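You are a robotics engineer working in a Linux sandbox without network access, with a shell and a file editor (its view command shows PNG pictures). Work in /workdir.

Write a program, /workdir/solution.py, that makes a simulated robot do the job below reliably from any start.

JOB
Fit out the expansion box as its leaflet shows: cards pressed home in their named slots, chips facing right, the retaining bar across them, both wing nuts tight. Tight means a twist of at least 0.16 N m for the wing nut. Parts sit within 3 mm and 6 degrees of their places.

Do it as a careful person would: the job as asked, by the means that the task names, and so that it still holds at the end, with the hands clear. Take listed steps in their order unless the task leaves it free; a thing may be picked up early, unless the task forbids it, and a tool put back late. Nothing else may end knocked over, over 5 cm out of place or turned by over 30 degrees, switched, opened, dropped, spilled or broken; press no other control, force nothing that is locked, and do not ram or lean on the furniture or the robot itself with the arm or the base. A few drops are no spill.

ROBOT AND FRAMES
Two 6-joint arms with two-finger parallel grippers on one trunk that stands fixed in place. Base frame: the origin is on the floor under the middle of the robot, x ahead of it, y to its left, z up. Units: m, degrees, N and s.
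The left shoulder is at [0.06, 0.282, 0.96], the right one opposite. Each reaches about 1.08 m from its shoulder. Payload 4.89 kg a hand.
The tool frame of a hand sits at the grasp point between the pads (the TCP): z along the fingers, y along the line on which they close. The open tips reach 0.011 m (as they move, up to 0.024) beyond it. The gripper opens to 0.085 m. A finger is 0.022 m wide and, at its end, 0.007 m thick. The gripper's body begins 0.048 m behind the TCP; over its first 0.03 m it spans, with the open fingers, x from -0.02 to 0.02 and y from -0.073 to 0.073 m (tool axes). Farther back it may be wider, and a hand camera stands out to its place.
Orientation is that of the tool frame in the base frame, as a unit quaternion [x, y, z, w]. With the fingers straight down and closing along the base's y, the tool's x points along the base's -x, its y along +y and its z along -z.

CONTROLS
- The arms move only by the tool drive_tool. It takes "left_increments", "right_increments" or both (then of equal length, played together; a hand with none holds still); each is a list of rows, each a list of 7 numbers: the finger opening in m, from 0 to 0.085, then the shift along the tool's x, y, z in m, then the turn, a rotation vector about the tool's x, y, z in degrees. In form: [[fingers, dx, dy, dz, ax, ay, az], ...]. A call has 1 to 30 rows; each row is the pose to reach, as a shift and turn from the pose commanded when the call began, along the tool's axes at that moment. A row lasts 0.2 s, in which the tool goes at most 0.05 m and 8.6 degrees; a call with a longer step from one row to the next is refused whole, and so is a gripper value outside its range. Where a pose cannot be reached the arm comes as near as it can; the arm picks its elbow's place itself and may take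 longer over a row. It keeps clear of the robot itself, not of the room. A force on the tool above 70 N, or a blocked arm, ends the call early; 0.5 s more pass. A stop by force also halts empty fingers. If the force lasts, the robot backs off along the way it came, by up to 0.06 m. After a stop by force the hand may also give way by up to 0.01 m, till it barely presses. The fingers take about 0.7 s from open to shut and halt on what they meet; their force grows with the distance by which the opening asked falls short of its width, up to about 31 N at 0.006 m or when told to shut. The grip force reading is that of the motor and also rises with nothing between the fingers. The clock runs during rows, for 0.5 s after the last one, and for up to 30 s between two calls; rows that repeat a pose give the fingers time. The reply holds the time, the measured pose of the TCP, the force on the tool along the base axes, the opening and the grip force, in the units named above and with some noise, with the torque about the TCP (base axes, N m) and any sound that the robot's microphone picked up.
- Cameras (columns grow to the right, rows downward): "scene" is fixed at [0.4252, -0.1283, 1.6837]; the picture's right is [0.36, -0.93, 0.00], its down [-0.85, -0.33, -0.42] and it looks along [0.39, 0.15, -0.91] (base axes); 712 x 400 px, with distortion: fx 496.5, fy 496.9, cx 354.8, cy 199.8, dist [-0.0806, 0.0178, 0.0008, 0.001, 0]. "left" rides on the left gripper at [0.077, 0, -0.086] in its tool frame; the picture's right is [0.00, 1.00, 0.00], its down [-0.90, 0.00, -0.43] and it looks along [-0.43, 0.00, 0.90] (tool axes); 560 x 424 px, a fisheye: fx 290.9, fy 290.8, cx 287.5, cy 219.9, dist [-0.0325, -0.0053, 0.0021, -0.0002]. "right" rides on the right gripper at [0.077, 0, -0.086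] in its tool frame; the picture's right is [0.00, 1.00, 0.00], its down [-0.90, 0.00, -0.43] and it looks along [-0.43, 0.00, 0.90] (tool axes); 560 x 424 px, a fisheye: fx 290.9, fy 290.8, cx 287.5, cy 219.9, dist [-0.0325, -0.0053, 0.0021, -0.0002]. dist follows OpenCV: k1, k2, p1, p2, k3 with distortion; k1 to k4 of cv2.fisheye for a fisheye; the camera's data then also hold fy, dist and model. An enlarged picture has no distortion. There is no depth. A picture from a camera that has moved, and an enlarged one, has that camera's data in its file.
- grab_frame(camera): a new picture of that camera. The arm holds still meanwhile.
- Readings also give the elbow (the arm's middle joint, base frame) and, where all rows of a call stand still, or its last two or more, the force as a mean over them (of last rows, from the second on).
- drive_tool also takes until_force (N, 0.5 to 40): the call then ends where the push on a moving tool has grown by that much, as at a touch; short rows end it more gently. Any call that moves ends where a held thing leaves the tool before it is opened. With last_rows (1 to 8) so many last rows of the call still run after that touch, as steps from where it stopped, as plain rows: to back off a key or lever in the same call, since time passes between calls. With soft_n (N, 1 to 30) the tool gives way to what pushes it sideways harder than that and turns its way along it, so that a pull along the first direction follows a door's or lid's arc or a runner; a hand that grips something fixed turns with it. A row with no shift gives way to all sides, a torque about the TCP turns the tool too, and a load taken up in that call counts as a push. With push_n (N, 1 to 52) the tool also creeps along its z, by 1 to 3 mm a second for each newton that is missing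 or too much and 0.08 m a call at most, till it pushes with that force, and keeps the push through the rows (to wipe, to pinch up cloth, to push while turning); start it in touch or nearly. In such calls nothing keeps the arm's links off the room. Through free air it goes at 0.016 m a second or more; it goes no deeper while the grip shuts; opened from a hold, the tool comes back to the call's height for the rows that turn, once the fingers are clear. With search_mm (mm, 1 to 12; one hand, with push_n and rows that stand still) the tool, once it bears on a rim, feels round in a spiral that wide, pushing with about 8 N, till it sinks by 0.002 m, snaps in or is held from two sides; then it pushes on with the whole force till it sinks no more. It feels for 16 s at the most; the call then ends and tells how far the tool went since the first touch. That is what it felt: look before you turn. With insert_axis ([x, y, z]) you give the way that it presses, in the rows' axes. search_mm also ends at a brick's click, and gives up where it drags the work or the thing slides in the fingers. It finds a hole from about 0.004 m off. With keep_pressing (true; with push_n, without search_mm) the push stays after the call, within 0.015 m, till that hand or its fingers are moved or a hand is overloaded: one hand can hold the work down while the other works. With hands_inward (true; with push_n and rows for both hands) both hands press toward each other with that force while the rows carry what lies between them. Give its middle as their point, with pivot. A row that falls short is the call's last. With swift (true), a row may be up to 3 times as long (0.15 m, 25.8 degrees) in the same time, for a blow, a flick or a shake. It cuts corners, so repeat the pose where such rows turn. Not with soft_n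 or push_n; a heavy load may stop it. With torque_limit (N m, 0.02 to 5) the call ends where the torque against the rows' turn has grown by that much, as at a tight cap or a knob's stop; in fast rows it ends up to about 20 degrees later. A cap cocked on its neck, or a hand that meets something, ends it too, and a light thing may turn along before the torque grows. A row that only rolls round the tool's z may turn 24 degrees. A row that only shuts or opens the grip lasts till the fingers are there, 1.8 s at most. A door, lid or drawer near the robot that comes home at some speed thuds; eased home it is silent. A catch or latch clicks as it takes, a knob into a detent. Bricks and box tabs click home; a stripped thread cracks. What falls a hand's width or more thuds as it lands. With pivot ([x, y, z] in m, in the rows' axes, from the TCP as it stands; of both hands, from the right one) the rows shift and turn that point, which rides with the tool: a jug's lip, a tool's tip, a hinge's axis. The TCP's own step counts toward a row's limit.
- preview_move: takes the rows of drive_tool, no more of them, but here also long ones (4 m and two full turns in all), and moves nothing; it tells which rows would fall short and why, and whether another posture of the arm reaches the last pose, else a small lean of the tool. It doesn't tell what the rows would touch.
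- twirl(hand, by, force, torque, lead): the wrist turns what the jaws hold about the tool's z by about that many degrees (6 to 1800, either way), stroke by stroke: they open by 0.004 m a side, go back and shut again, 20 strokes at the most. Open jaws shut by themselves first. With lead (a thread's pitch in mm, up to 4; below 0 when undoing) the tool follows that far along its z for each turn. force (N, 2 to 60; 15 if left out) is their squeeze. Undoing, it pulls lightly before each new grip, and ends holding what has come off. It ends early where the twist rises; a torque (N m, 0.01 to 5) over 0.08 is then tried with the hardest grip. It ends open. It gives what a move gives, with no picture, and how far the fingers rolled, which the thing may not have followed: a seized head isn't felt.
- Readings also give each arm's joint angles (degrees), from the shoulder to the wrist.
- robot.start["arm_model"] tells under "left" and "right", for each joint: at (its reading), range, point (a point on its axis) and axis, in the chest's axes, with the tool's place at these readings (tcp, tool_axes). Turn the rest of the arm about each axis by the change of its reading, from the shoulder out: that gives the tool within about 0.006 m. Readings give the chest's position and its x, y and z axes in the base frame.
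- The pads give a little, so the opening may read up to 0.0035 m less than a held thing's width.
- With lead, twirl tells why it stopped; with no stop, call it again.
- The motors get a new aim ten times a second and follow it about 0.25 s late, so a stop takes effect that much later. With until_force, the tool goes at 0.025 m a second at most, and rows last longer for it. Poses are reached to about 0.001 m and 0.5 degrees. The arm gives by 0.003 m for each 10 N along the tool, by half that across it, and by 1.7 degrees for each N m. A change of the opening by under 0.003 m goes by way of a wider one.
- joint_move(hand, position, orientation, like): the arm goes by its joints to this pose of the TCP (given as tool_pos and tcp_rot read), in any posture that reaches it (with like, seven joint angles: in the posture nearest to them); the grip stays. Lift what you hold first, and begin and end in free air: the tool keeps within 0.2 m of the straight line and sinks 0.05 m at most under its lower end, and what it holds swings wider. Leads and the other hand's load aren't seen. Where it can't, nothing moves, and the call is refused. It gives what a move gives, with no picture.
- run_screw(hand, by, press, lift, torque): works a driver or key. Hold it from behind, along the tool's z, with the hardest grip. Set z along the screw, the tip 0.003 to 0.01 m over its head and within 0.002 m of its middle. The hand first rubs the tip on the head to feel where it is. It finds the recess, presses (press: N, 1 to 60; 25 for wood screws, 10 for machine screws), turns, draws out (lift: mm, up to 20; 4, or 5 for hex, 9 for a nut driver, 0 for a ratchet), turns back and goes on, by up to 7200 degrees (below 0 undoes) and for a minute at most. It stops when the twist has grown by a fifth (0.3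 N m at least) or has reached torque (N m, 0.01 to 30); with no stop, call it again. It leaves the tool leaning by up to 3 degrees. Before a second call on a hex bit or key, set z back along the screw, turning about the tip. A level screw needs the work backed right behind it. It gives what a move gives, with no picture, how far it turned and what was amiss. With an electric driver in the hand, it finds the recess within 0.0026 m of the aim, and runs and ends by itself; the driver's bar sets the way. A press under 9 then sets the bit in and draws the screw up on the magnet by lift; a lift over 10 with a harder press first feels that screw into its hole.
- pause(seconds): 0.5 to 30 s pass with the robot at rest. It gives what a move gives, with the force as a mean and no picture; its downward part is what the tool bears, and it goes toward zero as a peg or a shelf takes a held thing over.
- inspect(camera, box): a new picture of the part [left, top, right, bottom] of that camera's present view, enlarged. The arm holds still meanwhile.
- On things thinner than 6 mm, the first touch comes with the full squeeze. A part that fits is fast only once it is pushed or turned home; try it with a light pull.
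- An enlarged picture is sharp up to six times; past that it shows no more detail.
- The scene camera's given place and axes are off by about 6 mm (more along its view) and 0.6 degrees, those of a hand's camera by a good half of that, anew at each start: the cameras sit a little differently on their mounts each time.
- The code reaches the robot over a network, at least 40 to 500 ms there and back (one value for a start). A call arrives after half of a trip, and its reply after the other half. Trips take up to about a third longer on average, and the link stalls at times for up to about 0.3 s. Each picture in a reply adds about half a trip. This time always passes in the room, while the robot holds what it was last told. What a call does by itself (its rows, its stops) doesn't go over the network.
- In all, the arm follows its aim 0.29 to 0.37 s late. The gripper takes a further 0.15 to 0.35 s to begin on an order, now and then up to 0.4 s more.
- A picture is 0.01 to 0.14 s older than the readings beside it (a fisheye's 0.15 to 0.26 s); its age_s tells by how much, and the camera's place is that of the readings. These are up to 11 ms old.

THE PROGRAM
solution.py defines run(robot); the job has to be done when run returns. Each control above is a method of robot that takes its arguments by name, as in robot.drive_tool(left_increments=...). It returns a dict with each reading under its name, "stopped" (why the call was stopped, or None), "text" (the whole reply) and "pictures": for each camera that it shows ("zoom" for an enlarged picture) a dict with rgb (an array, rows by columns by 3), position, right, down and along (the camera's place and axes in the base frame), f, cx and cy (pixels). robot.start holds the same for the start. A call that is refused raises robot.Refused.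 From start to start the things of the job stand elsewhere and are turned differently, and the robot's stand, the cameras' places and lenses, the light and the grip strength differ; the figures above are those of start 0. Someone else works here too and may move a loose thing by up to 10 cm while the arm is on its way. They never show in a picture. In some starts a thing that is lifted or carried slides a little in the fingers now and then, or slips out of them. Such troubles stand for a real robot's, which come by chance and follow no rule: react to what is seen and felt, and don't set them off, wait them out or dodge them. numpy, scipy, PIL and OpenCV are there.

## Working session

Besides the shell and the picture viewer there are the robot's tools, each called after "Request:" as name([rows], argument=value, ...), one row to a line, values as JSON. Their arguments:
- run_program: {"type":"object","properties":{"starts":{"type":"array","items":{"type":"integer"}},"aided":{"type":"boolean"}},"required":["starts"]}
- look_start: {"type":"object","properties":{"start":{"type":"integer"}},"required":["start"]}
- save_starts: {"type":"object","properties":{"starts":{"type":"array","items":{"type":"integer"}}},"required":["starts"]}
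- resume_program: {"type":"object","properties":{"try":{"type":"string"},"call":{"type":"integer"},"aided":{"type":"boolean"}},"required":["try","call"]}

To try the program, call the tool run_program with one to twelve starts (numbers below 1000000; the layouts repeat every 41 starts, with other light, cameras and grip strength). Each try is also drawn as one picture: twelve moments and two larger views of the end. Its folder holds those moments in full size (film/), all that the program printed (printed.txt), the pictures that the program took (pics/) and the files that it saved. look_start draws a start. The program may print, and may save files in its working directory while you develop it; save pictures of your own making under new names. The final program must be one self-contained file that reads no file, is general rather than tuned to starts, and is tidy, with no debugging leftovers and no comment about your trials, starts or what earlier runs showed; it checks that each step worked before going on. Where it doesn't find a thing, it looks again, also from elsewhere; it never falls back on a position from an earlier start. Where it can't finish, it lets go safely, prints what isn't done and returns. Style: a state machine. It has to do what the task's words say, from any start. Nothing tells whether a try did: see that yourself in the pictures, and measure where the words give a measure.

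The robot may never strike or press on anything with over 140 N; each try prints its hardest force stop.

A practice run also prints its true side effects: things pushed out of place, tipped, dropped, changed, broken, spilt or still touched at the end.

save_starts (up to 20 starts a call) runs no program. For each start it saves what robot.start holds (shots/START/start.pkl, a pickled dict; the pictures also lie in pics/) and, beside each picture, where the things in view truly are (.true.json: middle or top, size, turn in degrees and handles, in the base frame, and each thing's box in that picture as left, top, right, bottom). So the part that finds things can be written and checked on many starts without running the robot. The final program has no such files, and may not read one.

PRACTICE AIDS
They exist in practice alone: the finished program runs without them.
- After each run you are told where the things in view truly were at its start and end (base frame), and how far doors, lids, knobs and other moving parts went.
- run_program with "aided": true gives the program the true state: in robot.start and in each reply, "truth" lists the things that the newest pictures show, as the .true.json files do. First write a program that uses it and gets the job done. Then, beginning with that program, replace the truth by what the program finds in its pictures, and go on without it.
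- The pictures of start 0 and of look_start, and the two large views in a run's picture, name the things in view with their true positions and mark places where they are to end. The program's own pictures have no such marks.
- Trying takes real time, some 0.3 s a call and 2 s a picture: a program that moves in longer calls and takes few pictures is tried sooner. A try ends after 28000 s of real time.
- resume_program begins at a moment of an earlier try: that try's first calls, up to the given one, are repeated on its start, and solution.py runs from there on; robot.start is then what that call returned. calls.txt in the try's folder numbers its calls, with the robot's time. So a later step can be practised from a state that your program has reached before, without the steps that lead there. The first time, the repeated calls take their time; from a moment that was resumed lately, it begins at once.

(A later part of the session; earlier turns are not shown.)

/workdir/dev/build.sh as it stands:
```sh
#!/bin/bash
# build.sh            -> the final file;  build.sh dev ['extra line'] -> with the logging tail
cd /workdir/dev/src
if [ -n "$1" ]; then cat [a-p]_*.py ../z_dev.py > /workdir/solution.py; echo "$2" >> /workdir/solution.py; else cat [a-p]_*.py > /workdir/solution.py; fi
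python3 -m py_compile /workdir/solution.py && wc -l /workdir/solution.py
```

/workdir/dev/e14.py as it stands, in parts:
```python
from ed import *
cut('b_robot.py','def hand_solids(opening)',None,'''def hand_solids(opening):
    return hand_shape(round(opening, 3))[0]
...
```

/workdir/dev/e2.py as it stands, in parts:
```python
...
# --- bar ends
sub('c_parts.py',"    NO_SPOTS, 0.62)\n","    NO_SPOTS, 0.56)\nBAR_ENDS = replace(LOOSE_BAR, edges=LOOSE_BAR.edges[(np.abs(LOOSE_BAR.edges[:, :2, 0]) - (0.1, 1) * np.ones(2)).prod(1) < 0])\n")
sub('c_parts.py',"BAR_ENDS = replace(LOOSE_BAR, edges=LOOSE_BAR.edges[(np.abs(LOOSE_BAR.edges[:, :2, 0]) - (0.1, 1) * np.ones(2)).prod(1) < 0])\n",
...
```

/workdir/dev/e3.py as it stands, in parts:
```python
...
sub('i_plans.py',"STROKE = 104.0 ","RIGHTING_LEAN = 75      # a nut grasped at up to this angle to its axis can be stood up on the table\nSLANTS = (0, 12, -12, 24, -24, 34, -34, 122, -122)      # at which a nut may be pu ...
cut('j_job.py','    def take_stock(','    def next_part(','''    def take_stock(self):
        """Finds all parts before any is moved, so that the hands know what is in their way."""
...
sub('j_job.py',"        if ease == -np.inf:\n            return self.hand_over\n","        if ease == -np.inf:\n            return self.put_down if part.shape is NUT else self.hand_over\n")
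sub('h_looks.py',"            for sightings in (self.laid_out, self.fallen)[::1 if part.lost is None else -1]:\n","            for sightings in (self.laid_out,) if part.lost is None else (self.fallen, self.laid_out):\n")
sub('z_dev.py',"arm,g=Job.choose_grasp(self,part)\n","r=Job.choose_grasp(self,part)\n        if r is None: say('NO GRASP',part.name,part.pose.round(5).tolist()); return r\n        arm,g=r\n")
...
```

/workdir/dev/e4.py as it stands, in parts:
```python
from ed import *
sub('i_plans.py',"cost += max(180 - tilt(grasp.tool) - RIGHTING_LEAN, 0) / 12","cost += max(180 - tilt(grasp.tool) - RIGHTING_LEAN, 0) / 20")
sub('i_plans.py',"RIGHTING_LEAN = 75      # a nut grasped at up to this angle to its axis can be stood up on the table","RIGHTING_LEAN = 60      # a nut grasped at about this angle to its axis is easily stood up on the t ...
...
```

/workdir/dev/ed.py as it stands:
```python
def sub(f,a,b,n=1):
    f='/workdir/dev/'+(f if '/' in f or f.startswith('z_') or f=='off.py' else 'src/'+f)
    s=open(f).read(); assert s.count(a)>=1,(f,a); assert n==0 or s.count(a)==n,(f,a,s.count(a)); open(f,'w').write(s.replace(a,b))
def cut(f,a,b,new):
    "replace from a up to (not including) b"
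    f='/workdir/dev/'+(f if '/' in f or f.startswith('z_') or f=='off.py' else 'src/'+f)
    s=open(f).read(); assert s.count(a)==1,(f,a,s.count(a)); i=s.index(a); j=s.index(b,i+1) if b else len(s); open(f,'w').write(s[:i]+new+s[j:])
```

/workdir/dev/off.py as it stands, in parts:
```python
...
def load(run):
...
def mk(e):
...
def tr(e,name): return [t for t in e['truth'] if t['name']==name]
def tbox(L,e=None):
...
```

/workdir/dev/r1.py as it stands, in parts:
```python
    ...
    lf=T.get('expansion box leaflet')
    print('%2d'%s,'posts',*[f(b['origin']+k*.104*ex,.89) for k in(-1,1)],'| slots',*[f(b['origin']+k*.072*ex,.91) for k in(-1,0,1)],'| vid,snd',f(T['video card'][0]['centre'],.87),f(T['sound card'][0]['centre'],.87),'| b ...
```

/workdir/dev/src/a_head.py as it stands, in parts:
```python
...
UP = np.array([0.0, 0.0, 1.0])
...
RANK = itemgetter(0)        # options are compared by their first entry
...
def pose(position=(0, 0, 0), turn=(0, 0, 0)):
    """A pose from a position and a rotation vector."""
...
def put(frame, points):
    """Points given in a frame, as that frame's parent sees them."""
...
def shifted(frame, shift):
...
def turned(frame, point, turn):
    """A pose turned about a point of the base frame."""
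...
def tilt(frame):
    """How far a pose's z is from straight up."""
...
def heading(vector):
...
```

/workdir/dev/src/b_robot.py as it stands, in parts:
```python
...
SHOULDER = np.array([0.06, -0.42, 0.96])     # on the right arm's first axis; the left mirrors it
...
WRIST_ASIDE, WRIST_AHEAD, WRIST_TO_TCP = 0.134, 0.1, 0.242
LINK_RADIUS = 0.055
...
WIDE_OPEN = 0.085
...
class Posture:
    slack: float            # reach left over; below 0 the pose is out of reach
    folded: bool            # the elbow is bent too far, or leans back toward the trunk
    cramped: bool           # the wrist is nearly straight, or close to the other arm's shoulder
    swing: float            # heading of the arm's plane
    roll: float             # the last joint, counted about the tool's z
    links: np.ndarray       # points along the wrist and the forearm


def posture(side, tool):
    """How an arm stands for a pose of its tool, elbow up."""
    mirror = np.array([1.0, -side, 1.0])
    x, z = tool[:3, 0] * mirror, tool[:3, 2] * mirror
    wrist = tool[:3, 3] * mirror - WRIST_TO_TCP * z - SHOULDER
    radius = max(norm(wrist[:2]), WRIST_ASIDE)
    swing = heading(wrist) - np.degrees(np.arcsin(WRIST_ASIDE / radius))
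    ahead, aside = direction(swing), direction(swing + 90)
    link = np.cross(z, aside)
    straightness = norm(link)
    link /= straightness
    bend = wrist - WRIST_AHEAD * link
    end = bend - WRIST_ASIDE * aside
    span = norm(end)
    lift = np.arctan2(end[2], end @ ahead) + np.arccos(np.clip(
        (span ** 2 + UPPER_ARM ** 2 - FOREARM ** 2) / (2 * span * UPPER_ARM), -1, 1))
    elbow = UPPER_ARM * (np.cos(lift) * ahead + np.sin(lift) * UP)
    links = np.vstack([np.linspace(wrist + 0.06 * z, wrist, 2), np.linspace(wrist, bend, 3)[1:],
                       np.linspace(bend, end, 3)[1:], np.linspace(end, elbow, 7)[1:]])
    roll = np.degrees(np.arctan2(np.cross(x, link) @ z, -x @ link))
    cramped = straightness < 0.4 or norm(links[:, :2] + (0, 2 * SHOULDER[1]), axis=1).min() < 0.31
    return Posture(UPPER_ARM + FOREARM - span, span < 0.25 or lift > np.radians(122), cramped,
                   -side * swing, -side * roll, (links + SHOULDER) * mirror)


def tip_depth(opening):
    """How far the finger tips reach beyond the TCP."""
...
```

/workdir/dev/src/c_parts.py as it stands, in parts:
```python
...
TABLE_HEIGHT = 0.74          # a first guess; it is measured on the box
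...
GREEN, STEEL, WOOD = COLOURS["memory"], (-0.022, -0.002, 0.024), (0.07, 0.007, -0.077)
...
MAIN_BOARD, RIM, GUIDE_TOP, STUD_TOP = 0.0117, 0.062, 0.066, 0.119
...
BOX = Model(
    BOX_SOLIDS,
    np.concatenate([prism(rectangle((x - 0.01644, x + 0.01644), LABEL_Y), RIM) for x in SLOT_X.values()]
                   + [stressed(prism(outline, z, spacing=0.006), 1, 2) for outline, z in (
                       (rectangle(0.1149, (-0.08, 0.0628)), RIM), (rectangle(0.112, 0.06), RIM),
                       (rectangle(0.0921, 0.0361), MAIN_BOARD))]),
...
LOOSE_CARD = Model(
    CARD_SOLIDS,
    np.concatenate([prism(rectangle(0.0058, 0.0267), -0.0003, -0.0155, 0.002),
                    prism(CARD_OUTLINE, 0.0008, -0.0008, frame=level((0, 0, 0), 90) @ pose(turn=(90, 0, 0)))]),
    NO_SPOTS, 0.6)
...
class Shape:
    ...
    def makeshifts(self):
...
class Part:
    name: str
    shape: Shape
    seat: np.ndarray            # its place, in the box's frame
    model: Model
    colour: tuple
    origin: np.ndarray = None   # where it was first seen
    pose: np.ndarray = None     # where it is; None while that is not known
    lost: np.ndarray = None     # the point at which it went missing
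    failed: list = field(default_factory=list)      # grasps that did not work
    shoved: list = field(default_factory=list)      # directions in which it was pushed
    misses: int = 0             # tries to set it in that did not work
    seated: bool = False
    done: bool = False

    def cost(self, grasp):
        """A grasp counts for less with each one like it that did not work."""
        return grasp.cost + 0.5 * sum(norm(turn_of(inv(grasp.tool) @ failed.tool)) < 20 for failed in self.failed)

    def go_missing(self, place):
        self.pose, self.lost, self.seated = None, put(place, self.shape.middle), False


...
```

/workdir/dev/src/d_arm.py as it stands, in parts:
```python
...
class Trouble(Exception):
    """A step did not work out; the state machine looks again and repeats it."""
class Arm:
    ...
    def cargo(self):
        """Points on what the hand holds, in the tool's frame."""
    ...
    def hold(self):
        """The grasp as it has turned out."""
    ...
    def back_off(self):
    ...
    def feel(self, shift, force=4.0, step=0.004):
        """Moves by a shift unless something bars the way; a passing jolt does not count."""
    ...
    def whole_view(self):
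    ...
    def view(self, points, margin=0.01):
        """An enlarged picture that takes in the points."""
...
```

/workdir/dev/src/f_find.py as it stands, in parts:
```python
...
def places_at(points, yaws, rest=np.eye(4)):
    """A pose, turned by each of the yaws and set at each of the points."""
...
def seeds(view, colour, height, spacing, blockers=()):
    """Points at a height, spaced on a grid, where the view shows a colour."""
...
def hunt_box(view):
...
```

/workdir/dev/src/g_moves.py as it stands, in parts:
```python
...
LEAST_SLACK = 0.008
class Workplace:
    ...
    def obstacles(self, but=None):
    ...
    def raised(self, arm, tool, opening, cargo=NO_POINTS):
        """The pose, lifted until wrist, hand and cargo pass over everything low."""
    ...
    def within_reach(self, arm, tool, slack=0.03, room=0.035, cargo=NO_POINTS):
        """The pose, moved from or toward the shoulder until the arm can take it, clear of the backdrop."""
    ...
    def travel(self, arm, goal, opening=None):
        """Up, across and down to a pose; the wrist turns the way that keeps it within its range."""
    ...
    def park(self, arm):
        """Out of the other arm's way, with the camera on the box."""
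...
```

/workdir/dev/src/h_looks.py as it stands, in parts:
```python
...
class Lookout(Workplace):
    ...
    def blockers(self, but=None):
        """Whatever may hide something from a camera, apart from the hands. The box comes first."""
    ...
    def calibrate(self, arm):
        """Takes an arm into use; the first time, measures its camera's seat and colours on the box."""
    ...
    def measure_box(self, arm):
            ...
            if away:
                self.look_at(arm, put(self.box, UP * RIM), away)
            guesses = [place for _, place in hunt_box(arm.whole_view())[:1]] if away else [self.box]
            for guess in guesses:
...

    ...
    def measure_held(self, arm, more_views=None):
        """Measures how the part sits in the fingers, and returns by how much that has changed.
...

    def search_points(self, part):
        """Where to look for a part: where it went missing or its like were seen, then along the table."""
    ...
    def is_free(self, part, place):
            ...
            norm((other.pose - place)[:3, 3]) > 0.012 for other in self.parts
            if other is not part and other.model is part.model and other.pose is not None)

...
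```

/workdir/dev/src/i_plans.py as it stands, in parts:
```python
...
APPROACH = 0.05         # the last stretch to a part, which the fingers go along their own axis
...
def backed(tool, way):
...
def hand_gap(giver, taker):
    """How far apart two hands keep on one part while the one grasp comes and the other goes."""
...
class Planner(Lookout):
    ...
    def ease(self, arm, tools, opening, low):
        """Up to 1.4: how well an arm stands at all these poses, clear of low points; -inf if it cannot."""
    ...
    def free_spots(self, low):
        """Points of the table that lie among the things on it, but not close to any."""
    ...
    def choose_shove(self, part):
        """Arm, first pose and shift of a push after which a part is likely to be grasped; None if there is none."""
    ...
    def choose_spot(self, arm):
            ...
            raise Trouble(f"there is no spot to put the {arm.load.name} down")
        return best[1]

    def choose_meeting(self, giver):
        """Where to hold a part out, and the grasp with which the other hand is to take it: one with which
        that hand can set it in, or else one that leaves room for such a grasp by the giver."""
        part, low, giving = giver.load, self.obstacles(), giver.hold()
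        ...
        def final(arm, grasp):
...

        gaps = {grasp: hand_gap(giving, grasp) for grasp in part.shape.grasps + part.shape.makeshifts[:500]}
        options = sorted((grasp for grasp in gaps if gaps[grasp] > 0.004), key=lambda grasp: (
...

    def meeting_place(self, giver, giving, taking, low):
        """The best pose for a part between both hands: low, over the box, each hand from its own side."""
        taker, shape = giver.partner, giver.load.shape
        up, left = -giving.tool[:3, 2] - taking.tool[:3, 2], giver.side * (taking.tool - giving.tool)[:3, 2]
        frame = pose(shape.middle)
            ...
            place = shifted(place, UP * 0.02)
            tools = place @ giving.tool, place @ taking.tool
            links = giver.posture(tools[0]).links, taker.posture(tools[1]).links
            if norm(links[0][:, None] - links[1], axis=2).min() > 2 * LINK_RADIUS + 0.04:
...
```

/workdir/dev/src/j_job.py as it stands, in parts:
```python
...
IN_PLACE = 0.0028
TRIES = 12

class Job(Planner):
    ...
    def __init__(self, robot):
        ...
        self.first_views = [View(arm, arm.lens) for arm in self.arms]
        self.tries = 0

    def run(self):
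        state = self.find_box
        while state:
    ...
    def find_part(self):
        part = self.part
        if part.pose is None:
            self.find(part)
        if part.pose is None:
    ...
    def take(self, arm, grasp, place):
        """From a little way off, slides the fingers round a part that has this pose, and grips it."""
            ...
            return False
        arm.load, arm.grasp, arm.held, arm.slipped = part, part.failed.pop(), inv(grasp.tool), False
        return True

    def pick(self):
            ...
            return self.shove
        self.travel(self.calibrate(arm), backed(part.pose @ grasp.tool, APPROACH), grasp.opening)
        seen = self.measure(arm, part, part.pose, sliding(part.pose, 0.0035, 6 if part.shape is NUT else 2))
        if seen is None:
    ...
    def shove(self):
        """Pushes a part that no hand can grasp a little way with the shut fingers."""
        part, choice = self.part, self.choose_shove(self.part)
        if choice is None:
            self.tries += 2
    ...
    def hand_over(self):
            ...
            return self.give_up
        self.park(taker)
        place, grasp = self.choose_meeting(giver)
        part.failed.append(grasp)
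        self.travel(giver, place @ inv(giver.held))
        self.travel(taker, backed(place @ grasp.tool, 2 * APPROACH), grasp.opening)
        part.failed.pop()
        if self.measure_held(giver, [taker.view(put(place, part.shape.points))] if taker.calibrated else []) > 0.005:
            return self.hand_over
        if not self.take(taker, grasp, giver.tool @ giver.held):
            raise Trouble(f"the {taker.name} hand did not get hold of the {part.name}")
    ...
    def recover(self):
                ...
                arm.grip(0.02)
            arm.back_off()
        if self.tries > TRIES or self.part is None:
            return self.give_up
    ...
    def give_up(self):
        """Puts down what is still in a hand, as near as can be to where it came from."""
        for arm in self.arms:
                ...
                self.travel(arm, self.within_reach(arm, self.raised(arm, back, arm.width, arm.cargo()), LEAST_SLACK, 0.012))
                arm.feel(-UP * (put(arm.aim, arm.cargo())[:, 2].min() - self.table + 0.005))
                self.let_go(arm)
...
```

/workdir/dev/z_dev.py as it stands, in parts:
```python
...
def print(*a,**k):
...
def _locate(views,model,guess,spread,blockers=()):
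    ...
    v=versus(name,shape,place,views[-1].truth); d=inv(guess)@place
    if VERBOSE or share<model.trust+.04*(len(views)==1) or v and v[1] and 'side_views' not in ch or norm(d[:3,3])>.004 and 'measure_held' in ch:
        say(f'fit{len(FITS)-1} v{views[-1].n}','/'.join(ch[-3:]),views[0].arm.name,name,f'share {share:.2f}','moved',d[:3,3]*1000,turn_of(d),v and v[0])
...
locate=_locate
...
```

```bash
cd /workdir/dev; S=0.75 python3 mv.py 039_start4:v49 039_start4:v50 039_start4:v58 039_start4:v59 039_start4:v60 039_start4:v62; cat src/f_find.py
```

```text
# --------------------------------------------------------------------------------- finding things

def places_at(points, yaws, rest=np.eye(4)):
    """A pose, turned by each of the yaws and set at each of the points."""
    places = np.tile([level((0, 0, 0), yaw) @ rest for yaw in yaws], (len(points), 1, 1, 1))
    places[:, :, :3, 3] += np.reshape(points, (-1, 1, 3))
    return places.reshape(-1, 4, 4)


def seeds(view, colour, height, spacing, blockers=()):
    """Points at a height, spaced on a grid, where the view shows a colour."""
    rows, columns = np.nonzero(likeness(view.tints, colour, 0.6) > 0.55)
    points = view.at_height(np.c_[columns, rows], height)
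    points = points[norm(points - view.eye, axis=1) < 0.9]
    points = points[np.unique(np.round(points[:, :2] / spacing) @ (1, 10000), return_index=True)[1]]
    return points[view.shows(points, blockers)] if len(points) else points


def hunt(view, model, places, spread, count=3):
    """Of many poses, the few that fit best and lie apart, each refined. Returns (misfit, pose), best first."""
    tolerance = 1.5 * spread[0]
    if len(model.spots):
        places = places[np.argsort(misfit(view, (), model.spots, places, tolerance))[:6000]]
    costs = misfit(view, model.edges, model.spots, places, tolerance)
    found = []
    while len(found) < count and len(places):
        near = norm(places[:, :3, 3] - places[costs.argmin(), :3, 3], axis=1) < 0.02
        best, fits = narrow_down([(view, model.edges, model.spots)], places[near], spread, tolerance)
        found.append((fits[0], best[0]))
        places, costs = places[~near], costs[~near]
    return sorted(found, key=RANK)


def hunt_box(view):
    points = seeds(view, GREEN, TABLE_HEIGHT + MAIN_BOARD, 0.006)
    places = places_at(points, range(0, 360, 5), pose((0.018, 0, -MAIN_BOARD)))
    return hunt(view, BOX, places, (0.004, 0.004, 0.004, 0, 0, 3))


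def hunt_card(view, card, table, blockers):
    points = seeds(view, card.spots[0, 1], table + CARD_IN_HOLDER, 0.004, blockers)
    return hunt(view, card, places_at(points, range(0, 180, 6), pose((0.0045, 0, 0))), (0.003, 0.003, 0.001, 0, 0, 3))


def hunt_bar(view, bar, table, blockers):
    flanks = patch(WOOD, np.linspace(-0.12, 0.12, 9), (-0.02, 0.02), -BAR_THICKNESS)
    points = seeds(view, STEEL, table + BAR_ON_REST, 0.007, blockers)
    return hunt(view, replace(bar, spots=np.concatenate([bar.spots, flanks])), places_at(points, range(0, 180, 3)),
                (0.004, 0.004, 0.001, 0, 0, 1.5), 2)


def hunt_specks(view, table, blockers):
    """Small steel things on the wood. Returns (misfit, pose) like the other hunts, but with no turn."""
    steel = np.uint8(likeness(view.tints, STEEL, 0.6) > 0.45)
    count, labels, _, middles = cv2.connectedComponentsWithStats(cv2.dilate(steel, np.ones((5, 5))))
    areas = np.bincount(labels[steel > 0], minlength=count)
    found = []
    for point, area in zip(view.at_height(middles[1:], table + HUB_HEIGHT), areas[1:]):
        area = area * (norm(point - view.eye) / view.lens["f"]) ** 2
        if 1e-5 < area < 5e-4 and norm(point - view.eye) < 0.8 and view.shows(point[None], blockers)[0]:
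            wood = view.match(point + [0.026 * direction(yaw) for yaw in range(0, 360, 15)], WOOD, ())
            found.append((1 - wood.sum() / 24 * min(area / 6e-5, 1), pose(point - UP * HUB_HEIGHT)))
    return sorted(found, key=RANK)[:4]


def hunt_nut(view, nut, point):
    grid = [point + (x, y, 0) for x, y in itertools.product(np.linspace(-0.018, 0.018, 19), repeat=2)]
    return hunt(view, nut, places_at(grid, range(0, 180, 10)), (0.0012, 0.0012, 0, 0, 0, 5), 1)


def triangulate(views):
    """Points in space for the corners that the first view shares with the others."""
    greys = [cv2.cvtColor(view.lens["rgb"], cv2.COLOR_RGB2GRAY) for view in views]
    tracks = [cv2.goodFeaturesToTrack(greys[0], 2000, 0.005, 4)[:, 0]]
    rough = views[0].eye + 0.45 * views[0].rays(tracks[0])
    for view, grey in zip(views[1:], greys[1:]):
        tracks.append(cv2.calcOpticalFlowPyrLK(greys[0], grey, tracks[0], np.float32(view.pixels(rough)),
                                               winSize=(13, 13), maxLevel=2, flags=cv2.OPTFLOW_USE_INITIAL_FLOW)[0])
    rays = [view.rays(track) for view, track in zip(views, tracks)]
    across = [np.eye(3) - ray[:, :, None] * ray[:, None] for ray in rays]
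    points = (inv(sum(across) + 1e-9 * np.eye(3)) @ sum(a @ view.eye for a, view in zip(across, views))[..., None])[..., 0]
    misses = np.max([norm(view.pixels(points) - track, axis=1) for view, track in zip(views, tracks)], axis=0)
    return points[(misses < 0.7) & views[0].shows(points)]


def find_leaflet(views, box):
    """The leaflet's pose (origin under its middle, z up, y away from the robot), its half width, and
    its top edge (how far back, how high); None if the views show no board that stands up."""
    points = triangulate(views) - box[:3, 3]
    points = points[(norm(points[:, :2], axis=1) < 0.48) & (points[:, 2] > 0.04) & (points[:, 2] < 0.5)]
    if len(points) < 40:
        return None
    trios = points[np.random.default_rng(0).integers(len(points), size=(3, 1000))]
    normals = np.cross(trios[1] - trios[0], trios[2] - trios[0])
    normals /= norm(normals, axis=1, keepdims=True) + 1e-12
    near = (np.abs(((points[:, None] - trios[0]) * normals).sum(2)) < 0.008) & (np.abs(normals[:, 2]) < 0.7) \
        & (norm(normals, axis=1) > 0.5)
    board = points[near[:, near.sum(0).argmax()]]
    if len(board) < 40 or np.ptp(board[:, 2]) < 0.1:
        return None
    normal = np.linalg.svd(board - board.mean(0), full_matrices=False)[2][2]
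    frame = level((0, 0, 0), heading(normal * np.sign(normal @ direction(heading(box[:3, 3])))) - 90)
    x, y, z = put(inv(frame), board).T
    slope, foot = np.polyfit(z, y, 1)
    left, right = np.sort(x)[[1, -2]]
    top = np.sort(z)[-2] + 0.012
    return pose(box[:3, 3]) @ frame @ pose(((left + right) / 2, foot, 0)), (right - left) / 2 + 0.015, slope * top, top


def find_back_edge(views, leaflet, blockers):
    """The middle of the table's back edge, as a pose with y away from the robot; None if it is not seen."""
    xs, ys = np.arange(-0.6, 0.6, 0.01), np.arange(0.02, 0.2, 0.002)
    grid, marks = put(leaflet, patch(WOOD, xs, ys, 0)[:, 0]), []
    for view in views:
        warmth = view.tints[view.index(view.pixels(grid))] @ (1, 0, -1)
        for x, row in zip(xs, np.where(view.shows(grid, blockers), warmth, np.nan).reshape(len(xs), -1)):
            fall = np.nan_to_num(np.convolve(row, np.repeat((-1, 1), 8) / 8, "valid"))
            marks += [(x, ys[fall.argmax() + 8])] * int(fall.max() > 0.08)
    if len(marks) < 30:
        return None
    x, y = np.transpose(marks)
    slope, offset = max(itertools.product(np.linspace(-0.1, 0.1, 41), ys),
                        key=lambda line: np.exp(-((y - line[0] * x - line[1]) / 0.004) ** 2).sum())
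    return leaflet @ level((0, offset, 0), np.degrees(slope))


def white_balance(views, box):
    """Gains that turn the cream of the box's ledge white."""
    ledge = put(box, patch(STEEL, (-0.108, -0.1, 0.1, 0.108), (-0.074, -0.068), RIM)[:, 0])
    cream = np.median(np.vstack([view.colours(view.pixels(ledge)[None])[0][view.shows(ledge)] for view in views]), 0)
    return np.float32(cream.mean() / cream)


def chip_side(views, place, blockers):
    """Above 0 where the chips of a card face its +x, below 0 where they face away: they make a face busy."""
    votes = 0.0
    for view in views:
        eye = put(inv(place), view.eye) + 0.04 * UP
        face = put(place, [(np.sign(eye[0]) * 0.001, y, z) for y in np.linspace(-0.042, 0.042, 40)
                           for z in np.linspace(-0.06, -0.022, 20)])
        pixels, seen = view.pixels(face), view.shows(face, [(place, CARD_SOLIDS), *blockers])
        levels = np.where(seen, np.log(view.colours(pixels[None])[0].sum(1) + 10), np.nan).reshape(40, 20)
        steps = np.abs(np.r_[np.diff(levels, axis=0).ravel(), np.diff(levels, axis=1).ravel()])
        if abs(eye[0]) > 0.18 * norm(eye) and np.isfinite(steps).sum() > 300:
            edgy = max((view.edge_gaps.min(0)[view.index(pixels[seen])] < 1.5).mean(), 0.1)
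            votes += np.sign(eye[0]) * (np.log(np.nanpercentile(steps, 75) / 0.11) + np.log(edgy / 0.23))
    return votes
```

View /workdir/view/a.png

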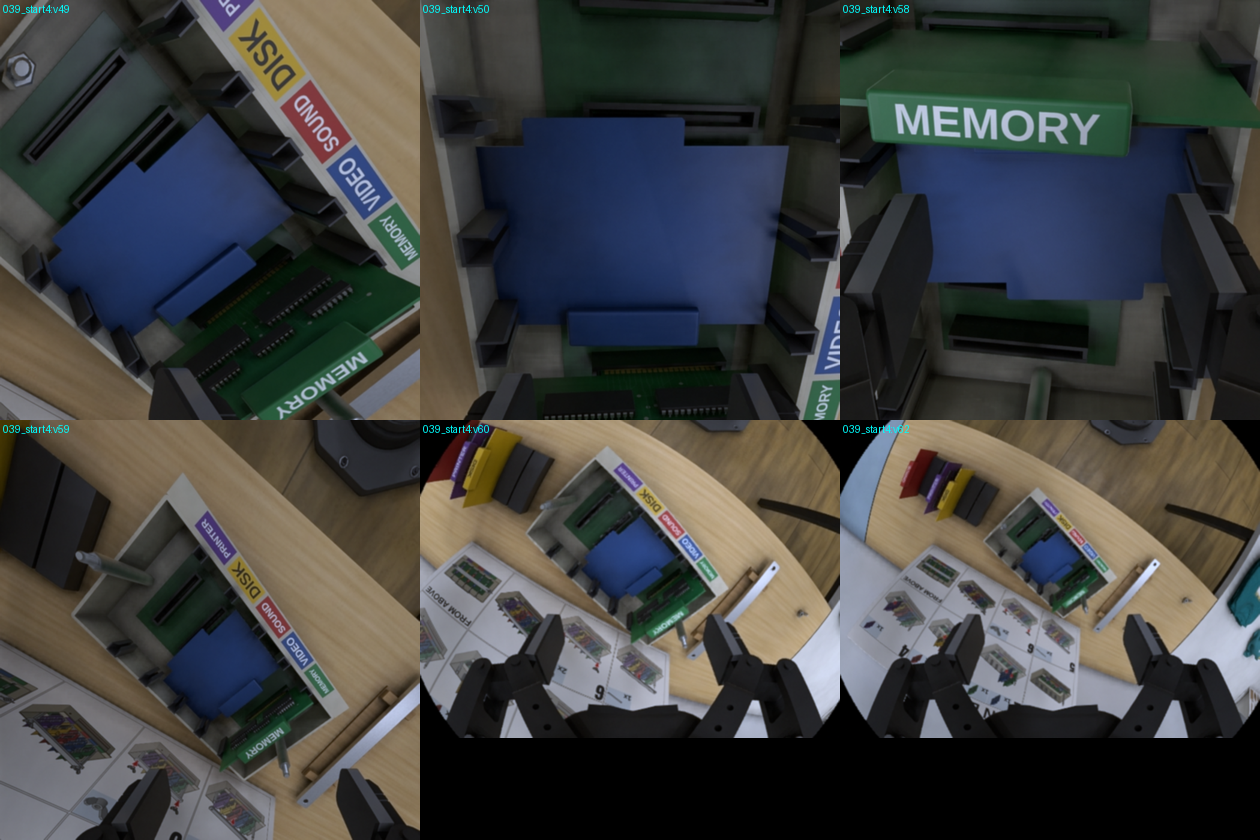

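```bash
cd /workdir/dev; cat > t36.py <<'E'
from off import *
rows=[]
for run in sorted(glob.glob('/workdir/runs/03[6789]_*')):
    run=os.path.basename(run)
    try: L,F=load(run)
    except Exception: continue
    for k,f in enumerate(F):
        if 'measure_held' in f['tag'] and f.get('loose') and 'card' in f['name']:
            t=tr(L[f['views'][-1]],f['name'])
            if t: rows.append((round(f['share'],2),len(f['views']),round(1000*norm(put(f['place'],(0,0,-.043))-t[0]['centre']),1),run,k))
for n in (1,2):
    print(n,'good',sorted(float(r[0]) for r in rows if r[1]==n and r[2]<3))
    print(n,'bad',[(float(r[0]),float(r[2]),r[3],r[4]) for r in sorted(rows) if r[1]==n and r[2]>=3 and r[0]>.45])
E
python3 t36.py; sed -n '/^def locate(/,/^def calibrate/p;/^def narrow_down/,/^def /p' src/e_vision.py
```

```text
1 good [0.85, 0.86, 0.9, 0.9, 0.9, 0.91, 0.91, 0.93, 0.96, 0.96, 0.97, 0.97, 0.98, 0.99, 0.99, 1.0, 1.0]
1 bad [(0.5, 30.4, '039_start17', 52), (0.52, 29.7, '039_start17', 48), (0.53, 29.5, '039_start17', 56), (0.56, 50.1, '039_start17', 50), (0.59, 35.8, '039_start17', 58), (0.6, 49.8, '039_start17', 54), (0.62, 32.6, '039_start17', 60), (0.68, 5.7, '039_start15', 82), (0.74, 35.1, '039_start17', 63), (0.91, 3.2, '039_start22', 27), (0.91, 3.3, '039_start15', 84), (0.92, 4.1, '039_start22', 26), (0.97, 3.4, '038_start17', 74)]
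2 good [0.7, 0.71, 0.74, 0.74, 0.75, 0.75, 0.77, 0.77, 0.77, 0.79, 0.8, 0.81, 0.84, 0.85, 0.87, 0.87, 0.87, 0.88, 0.88, 0.88, 0.89, 0.89, 0.89, 0.89, 0.89, 0.89, 0.89, 0.9, 0.9, 0.9, 0.91, 0.91, 0.91, 0.91, 0.91, 0.91, 0.92, 0.92, 0.92, 0.92, 0.93, 0.93, 0.93, 0.93, 0.93, 0.93, 0.94, 0.94, 0.94, 0.94, 0.94, 0.94, 0.94, 0.94, 0.95, 0.95, 0.95, 0.95, 0.95, 0.95, 0.95, 0.96, 0.96, 0.96, 0.96, 0.96, 0.96, 0.96, 0.96, 0.97, 0.97, 0.97, 0.97, 0.97, 0.97, 0.98, 0.98, 0.98, 0.98, 0.98, 0.98, 0.98, 0.98, 0.99, 0.99, 0.99, 0.99, 0.99, 1.0]
2 bad [(0.48, 24.7, '039_start17', 53), (0.49, 38.3, '039_start17', 62), (0.5, 7.9, '039_start17', 49), (0.51, 7.9, '039_start17', 57), (0.53, 34.7, '039_start17', 64), (0.55, 7.4, '037_start9', 69), (0.55, 36.8, '039_start17', 65), (0.57, 5.1, '037_start9', 68), (0.63, 4.2, '037_start9', 70), (0.63, 35.4, '039_start17', 61), (0.73, 4.0, '037_start13', 27), (0.73, 10.7, '037_start13', 40), (0.75, 3.0, '037_start13', 28), (0.75, 3.4, '037_start13', 86), (0.75, 9.4, '037_start13', 41), (0.81, 3.1, '038_start17', 97), (0.81, 6.7, '037_start7', 103), (0.82, 4.1, '038_start17', 40), (0.83, 3.6, '037_start13', 98), (0.89, 292.7, '037_start2', 204), (0.9, 4.5, '039_start21', 102), (0.9, 6.9, '039_start21', 103), (0.93, 3.6, '038_start12', 52), (0.94, 5.8, '038_start9', 49), (0.95, 4.0, '037_start9', 73), (0.97, 290.9, '037_start2', 203), (0.98, 5.5, '039_start15', 85)]
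def narrow_down(sights, places, spread, tolerance, rounds=3):
    """Keeps the poses that fit best and tries new ones ever closer to them. A sight is a view with
    the edges and spots to look for in it. Returns the poses, best first, and their misfits."""
    generator = np.random.default_rng(0)
    for step in range(rounds + 1):
        costs = np.mean([misfit(*sight, places, tolerance) for sight in sights], axis=0)
        best = np.argsort(costs)[:30]
        if step == rounds:
            return places[best], costs[best]
        places = np.concatenate([places[best], scatter(places[best], spread, 1200, generator)])
        spread, tolerance = np.multiply(spread, 0.5), max(0.6 * tolerance, 0.001)


def visible(view, model, place, blockers):
def locate(views, model, guess, spread, blockers=()):
    """The pose near a guess in which a model fits the views, and how far they bear it out, from 0 to 1."""
    def sights(place):
        found = [(view, visible(view, model, place, blockers),
                  model.spots[view.shows(put(place, model.spots[:, 0]), blockers)]) for view in views]
        return [sight for sight in found if len(sight[1]) > 10]

    def moved(offsets):
        return guess @ pose(offsets[:3], offsets[3:])

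    def searched(start, scope, tolerance):
        places = scatter(start[None], scope, 2500, np.random.default_rng(0))
        return narrow_down(sights(start), places, np.multiply(scope, 0.25), tolerance)[0][0] if sights(start) else start

    def refined(start):
        offsets = np.r_[(inv(guess) @ start)[:3, 3], turn_of(inv(guess) @ start)]
        for reach in (0.0014, 0.0009, 0.0007):
            seen = sights(moved(offsets))
            if not seen:
                return guess, 0.0
            gauges = [find_edges(view, edges, moved(offsets), reach) for view, edges, _ in seen]
            offsets = adjust(lambda o: np.concatenate([gauge(moved(o)) for gauge in gauges]), offsets, spread, reach / 3)
        place = moved(offsets)
        borne_out = sum((np.abs(gauge(place)) < 0.0005).sum() for gauge in gauges) / sum(len(sight[1]) for sight in seen)
        spots = put(place, model.spots[:, 0])
        match = np.concatenate([view.match(spots, model.spots[:, 1], blockers) for view in views])
        return place, borne_out * (min(match.mean() / 0.4, 1) if len(match) else 1)

    fits = [refined(guess), refined(searched(guess, spread, max(max(spread[:3]) / 3, 0.0015)))]
    if fits[1][1] < 0.95 and max(spread[:3]) > 0.004:
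        fits.append(refined(searched(fits[1][0], np.minimum(spread, (0.004, 0.004, 0.004, 2, 2, 2)), 0.001)))
    return max(fits, key=lambda fit: fit[1])


def bar_ends(views, model, place, blockers):
    """How far the views bear out a bar's ends and holes; its long edges alone fit along any straight line."""
    shares = []
    for side in (1, -1):
        end = replace(model, edges=model.edges[(np.abs(model.edges[:, 1, 0]) < 0.99) & (side * model.edges[:, 0, 0] > 0)])
        seen = [(view, visible(view, end, place, blockers)) for view in views]
        misses = [find_edges(view, edges, place, 0.0007)(place) for view, edges in seen if len(edges)]
        shares.append((sum((np.abs(miss) < 0.0005).sum() for miss in misses) + 0.5)
                      / (sum(len(edges) for _, edges in seen) + 2))
    return np.mean(shares)


def calibrate_camera(views, guess, blockers):
```

```bash
cd /workdir/dev; cat > /tmp/e.py <<'E'
import sys; sys.path.insert(0,'/workdir/dev')
from ed import *
# box
sub('f_find.py','''def hunt_box(view):
    points = seeds(view, GREEN, TABLE_HEIGHT + MAIN_BOARD, 0.006)
    places = places_at(points, range(0, 360, 5), pose((0.018, 0, -MAIN_BOARD)))
''','''def hunt_box(view, before=None):
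    """Tries the box wherever its green board may show, and around where it stood before."""
    points = seeds(view, GREEN, TABLE_HEIGHT + MAIN_BOARD, 0.006)
    places = places_at(points, range(0, 360, 5), pose((0.018, 0, -MAIN_BOARD)))
    if before is not None:
        grid = [(x, y, 0) for x, y in itertools.product(np.linspace(-0.06, 0.06, 21), repeat=2)]
        places = np.concatenate([places, before @ places_at(grid, range(-30, 31, 4))])
''')
sub('h_looks.py','hunt_box(arm.whole_view())[:1]] if away','hunt_box(arm.whole_view(), before)[:2]] if away')
# offered part
sub('h_looks.py','''    def search_points(self, part):''','''    def measure_offered(self, giver):
        """The same for a part between both hands. Held by a small patch, it may have swung far about that."""
        part, before = giver.load, giver.cargo()
        others = [giver.partner] * giver.partner.calibrated
        if not giver.grasp.firm:
            views = [arm.view(put(giver.tool, before), 0.04) for arm in (*others, giver)]
            hinge, fits = UP * (tip_depth(giver.width) - 0.004), []
            for angle in range(-72, 73, 12):
                guess = giver.tool @ turned(giver.held, hinge, (0, angle, 0))
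                place, share = locate(views, part.shape.loose, guess, (0.006, 0.004, 0.006, 5, 7, 5), self.blockers(part))
                fits.append((share - 0.08 * bool(angle), place))
            share, place = max(fits, key=RANK)
            if share > part.shape.loose.trust:
                giver.held = inv(giver.tool) @ place
        self.measure_held(giver, [arm.view(put(giver.tool, giver.cargo())) for arm in others])
        return np.abs(giver.cargo() - before).max()

    def search_points(self, part):''')
cut('i_plans.py','''        gaps = {grasp: hand_gap(giving, grasp)''','''    def meeting_place(''','''        def suitable(grasps):
            yield from (grasp for grasp in grasps if final(giver.partner, grasp))
            yield from (grasp for grasp in grasps if any(
                final(giver, last) and hand_gap(grasp, last) > 0.004 for last in part.shape.grasps))

        gaps = {grasp: hand_gap(giving, grasp) for grasp in part.shape.grasps + part.shape.makeshifts[:500]}
        options = sorted((grasp for grasp in gaps if gaps[grasp] > 0.004), key=lambda grasp: (
            part.cost(grasp) - gaps[grasp] / 0.012 + abs(tilt(inv(giving.tool) @ grasp.tool) - 90) / 90))
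        here = giver.tool @ giver.held
        if norm((giver.partner.tool - here)[:3, 3]) < 0.2:
            for grasp in suitable([g for g in options if self.meeting_ease(giver, here, g, low) > -np.inf]):
                return here, grasp
        for grasp in suitable(options):
            place = self.meeting_place(giver, grasp, low)
            if place is not None:
                return place, grasp
        raise Trouble(f"the hands cannot pass the {part.name}")

    def meeting_ease(self, giver, place, taking, low):
        """How well both arms stand with the part between them at this place."""
        hands = (giver, place @ inv(giver.held)), (giver.partner, place @ taking.tool)
        links = [arm.posture(tool).links for arm, tool in hands]
        if norm(links[0][:, None] - links[1], axis=2).min() < 2 * LINK_RADIUS + 0.04:
            return -np.inf
        return min(self.ease(arm, [tool, backed(tool, 2 * APPROACH)], WIDE_OPEN, low) for arm, tool in hands)

''')
sub('i_plans.py','''    def meeting_place(self, giver, giving, taking, low):''','''    def meeting_place(self, giver, taking, low):''')
sub('i_plans.py','''        taker, shape = giver.partner, giver.load.shape
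''','''        taker, shape, giving = giver.partner, giver.load.shape, giver.hold()
''')
cut('i_plans.py','''            tools = place @ giving.tool, place @ taking.tool
''','''        return best[1]

    def spinners''','''            best = max(best, (self.meeting_ease(giver, place, taking, low) - cost, place), key=RANK)
''')
sub('i_plans.py','''        that hand can set it in, or else one that leaves room for such a grasp by the giver."""''','''        that hand can set it in, or else one that leaves room for such a grasp by the giver. If the hands
        have met already, the part stays where it is if it can."""''')
cut('j_job.py','''        self.park(taker)
        place, grasp = self.choose_meeting(giver)''','''        if not self.take(taker''','''        place, grasp = self.choose_meeting(giver)
        self.intent = grasp
        self.park(taker)
        self.travel(giver, place @ inv(giver.held))
        self.travel(taker, backed(place @ grasp.tool, 2 * APPROACH), grasp.opening)
        if self.measure_offered(giver) > 0.005:
            return self.hand_over
''')
sub('j_job.py','''        self.tries = 0

''','''        self.tries = 0
        self.intent = None      # the grasp to which a hand is on its way

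''')
sub('j_job.py','''        self.travel(self.calibrate(arm), backed(part.pose @ grasp.tool, APPROACH), grasp.opening)
''','''        self.intent = grasp
        self.travel(self.calibrate(arm), backed(part.pose @ grasp.tool, APPROACH), grasp.opening)
''')
sub('j_job.py','''        arm.load, arm.grasp, arm.held, arm.slipped = part, part.failed.pop(), inv(grasp.tool), False
        return True
''','''        if grasp.firm:
            part.failed.pop()
        arm.load, arm.grasp, arm.held, arm.slipped, self.intent = part, grasp, inv(grasp.tool), False, None
        return True
''')
sub('j_job.py','''            arm.back_off()
        if self.tries''','''            if arm.trail and self.intent:
                self.part.failed += [self.intent] * 4
            arm.back_off()
        self.intent = None
        if self.tries''')
sub('c_parts.py','''# grasps that did not work''','''# grasps that did not work, and makeshifts that were used''')
sub('j_job.py','''        part, choice = self.part, self.choose_shove(self.part)
''','''        part = self.part
        choice = self.choose_shove(part) if len(part.shoved) < 5 else None
''')
cut('j_job.py','''        """Puts down what is still in a hand''','''                arm.feel(-UP * (put(arm.aim''','''        """Puts down what is still in a hand: where it came from, or else on a free spot close by."""
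        for arm in self.arms:
            if arm.load:
                self.park(arm.partner)
                back, low = arm.load.origin @ inv(arm.held), self.obstacles()
                if not arm.grasp.firm or self.ease(arm, [back], arm.width, low) == -np.inf:
                    middle = put(arm.aim @ arm.held, arm.load.shape.middle)
                    spot = min(self.free_spots(low), key=lambda point: norm(point - middle), default=middle)
                    back = shifted(arm.aim, spot - middle)
                back = self.raised(arm, back, arm.width, arm.cargo())
                self.travel(arm, self.within_reach(arm, back, LEAST_SLACK, 0.012))
''')
sub('b_robot.py','''    cramped = straightness < 0.4 or norm(links[:, :2] + (0, 2 * SHOULDER[1]), axis=1).min() < 0.31
''','''    others = np.vstack([links, wrist + WRIST_TO_TCP * z])[:, :2] + (0, 2 * SHOULDER[1])
    cramped = straightness < 0.4 or norm(others, axis=1).min() < 0.31
''')
sub('b_robot.py','''# the wrist is nearly straight, or close to the other arm's shoulder''','''# the wrist is nearly straight, or wrist or hand is close to the other arm's shoulder''')
E
python3 /tmp/e.py; cat > t37.py <<'E'
from off import *
L,F=load('039_start4'); before=L[58]['box']
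for n in (60,62):
    v=mk(L[n]); t0=time.time(); T=tbox(L,L[n])
    for c,p in hunt_box(v,before): print(n,round(c,2),((p-T)[:3,3]*1000).round(1),round(heading((inv(T)@p)[:3,0]),1),time.time()-t0)
v=mk(L[59]); print(locate([v],BOX,tbox(L,L[59]),(0.006, 0.006, 0.0003, 0, 0, 2))[1])
L,F=load('039_start17')
for k in (47,51,55,61):
    f=F[k]; vs=[mk(L[n]) for n in f['views']]; e=L[f['views'][-1]]; hinge=UP*(tip_depth(e['width'])-.004); t=tr(e,'video card')[0]; t0=time.time(); out=[]
    for a in range(-72,73,12):
        p,s=locate(vs,LOOSE_CARD,e['tool']@turned(e['held'],hinge,(0,a,0)),(0.006, 0.004, 0.006, 5, 7, 5),f['blockers']); out.append((a,round(float(s),2),round(1000*norm(put(p,(0,0,-.043))-t['centre']))))
    print(k,out,round(time.time()-t0))
E
python3 t37.py
```

```text
60 0.25 [ 0.3 -0.4 -0.3] 0.0 1.6915955543518066
60 0.57 [ -4.7 -16.6   2.3] -0.7 1.692101240158081
60 0.64 [-12.7  -4.7  -3.6] -8.4 1.6923143863677979
62 0.24 [ 0.8  0.1 -2.5] -0.1 1.4648973941802979
62 0.57 [ -6.8 -24.9   1.1] -0.9 1.4653053283691406
62 0.58 [ 6.1 17.7 -4.7] 1.1 1.4654901027679443
0.8411764705882353
47 [(-72, 0.51, 69), (-60, 0.5, 52), (-48, 0.62, 44), (-36, 0.64, 45), (-24, 0.55, 42), (-12, 0.42, 31), (0, 0.41, 34), (12, 0.45, 12), (24, 0.64, 5), (36, 0.93, 1), (48, 0.93, 1), (60, 0.54, 10), (72, 0.49, 21)] 12
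51 [(-72, 0.44, 62), (-60, 0.45, 52), (-48, 0.6, 45), (-36, 0.59, 45), (-24, 0.58, 42), (-12, 0.44, 31), (0, 0.42, 35), (12, 0.5, 12), (24, 0.67, 5), (36, 0.94, 0), (48, 0.94, 0), (60, 0.48, 18), (72, 0.56, 19)] 13
55 [(-72, 0.54, 52), (-60, 0.5, 51), (-48, 0.61, 44), (-36, 0.61, 44), (-24, 0.55, 41), (-12, 0.43, 31), (0, 0.36, 30), (12, 0.47, 13), (24, 0.65, 5), (36, 0.92, 1), (48, 0.92, 1), (60, 0.5, 13), (72, 0.5, 29)] 13
61 [(-72, 0.56, 72), (-60, 0.52, 57), (-48, 0.57, 54), (-36, 0.58, 50), (-24, 0.58, 45), (-12, 0.57, 34), (0, 0.6, 35), (12, 0.52, 23), (24, 0.56, 12), (36, 0.62, 9), (48, 0.92, 1), (60, 0.92, 1), (72, 0.64, 7)] 12
```

```bash
cd /workdir/dev; python3 - <<'E'
from ed import *
sub('h_looks.py','other.model is part.model and','other.shape is part.shape and')
sub('j_job.py','TRIES = 12','TRIES = 16')
E
./build.sh dev 'CAP=2200'
```

```text
2379 /workdir/solution.py
```

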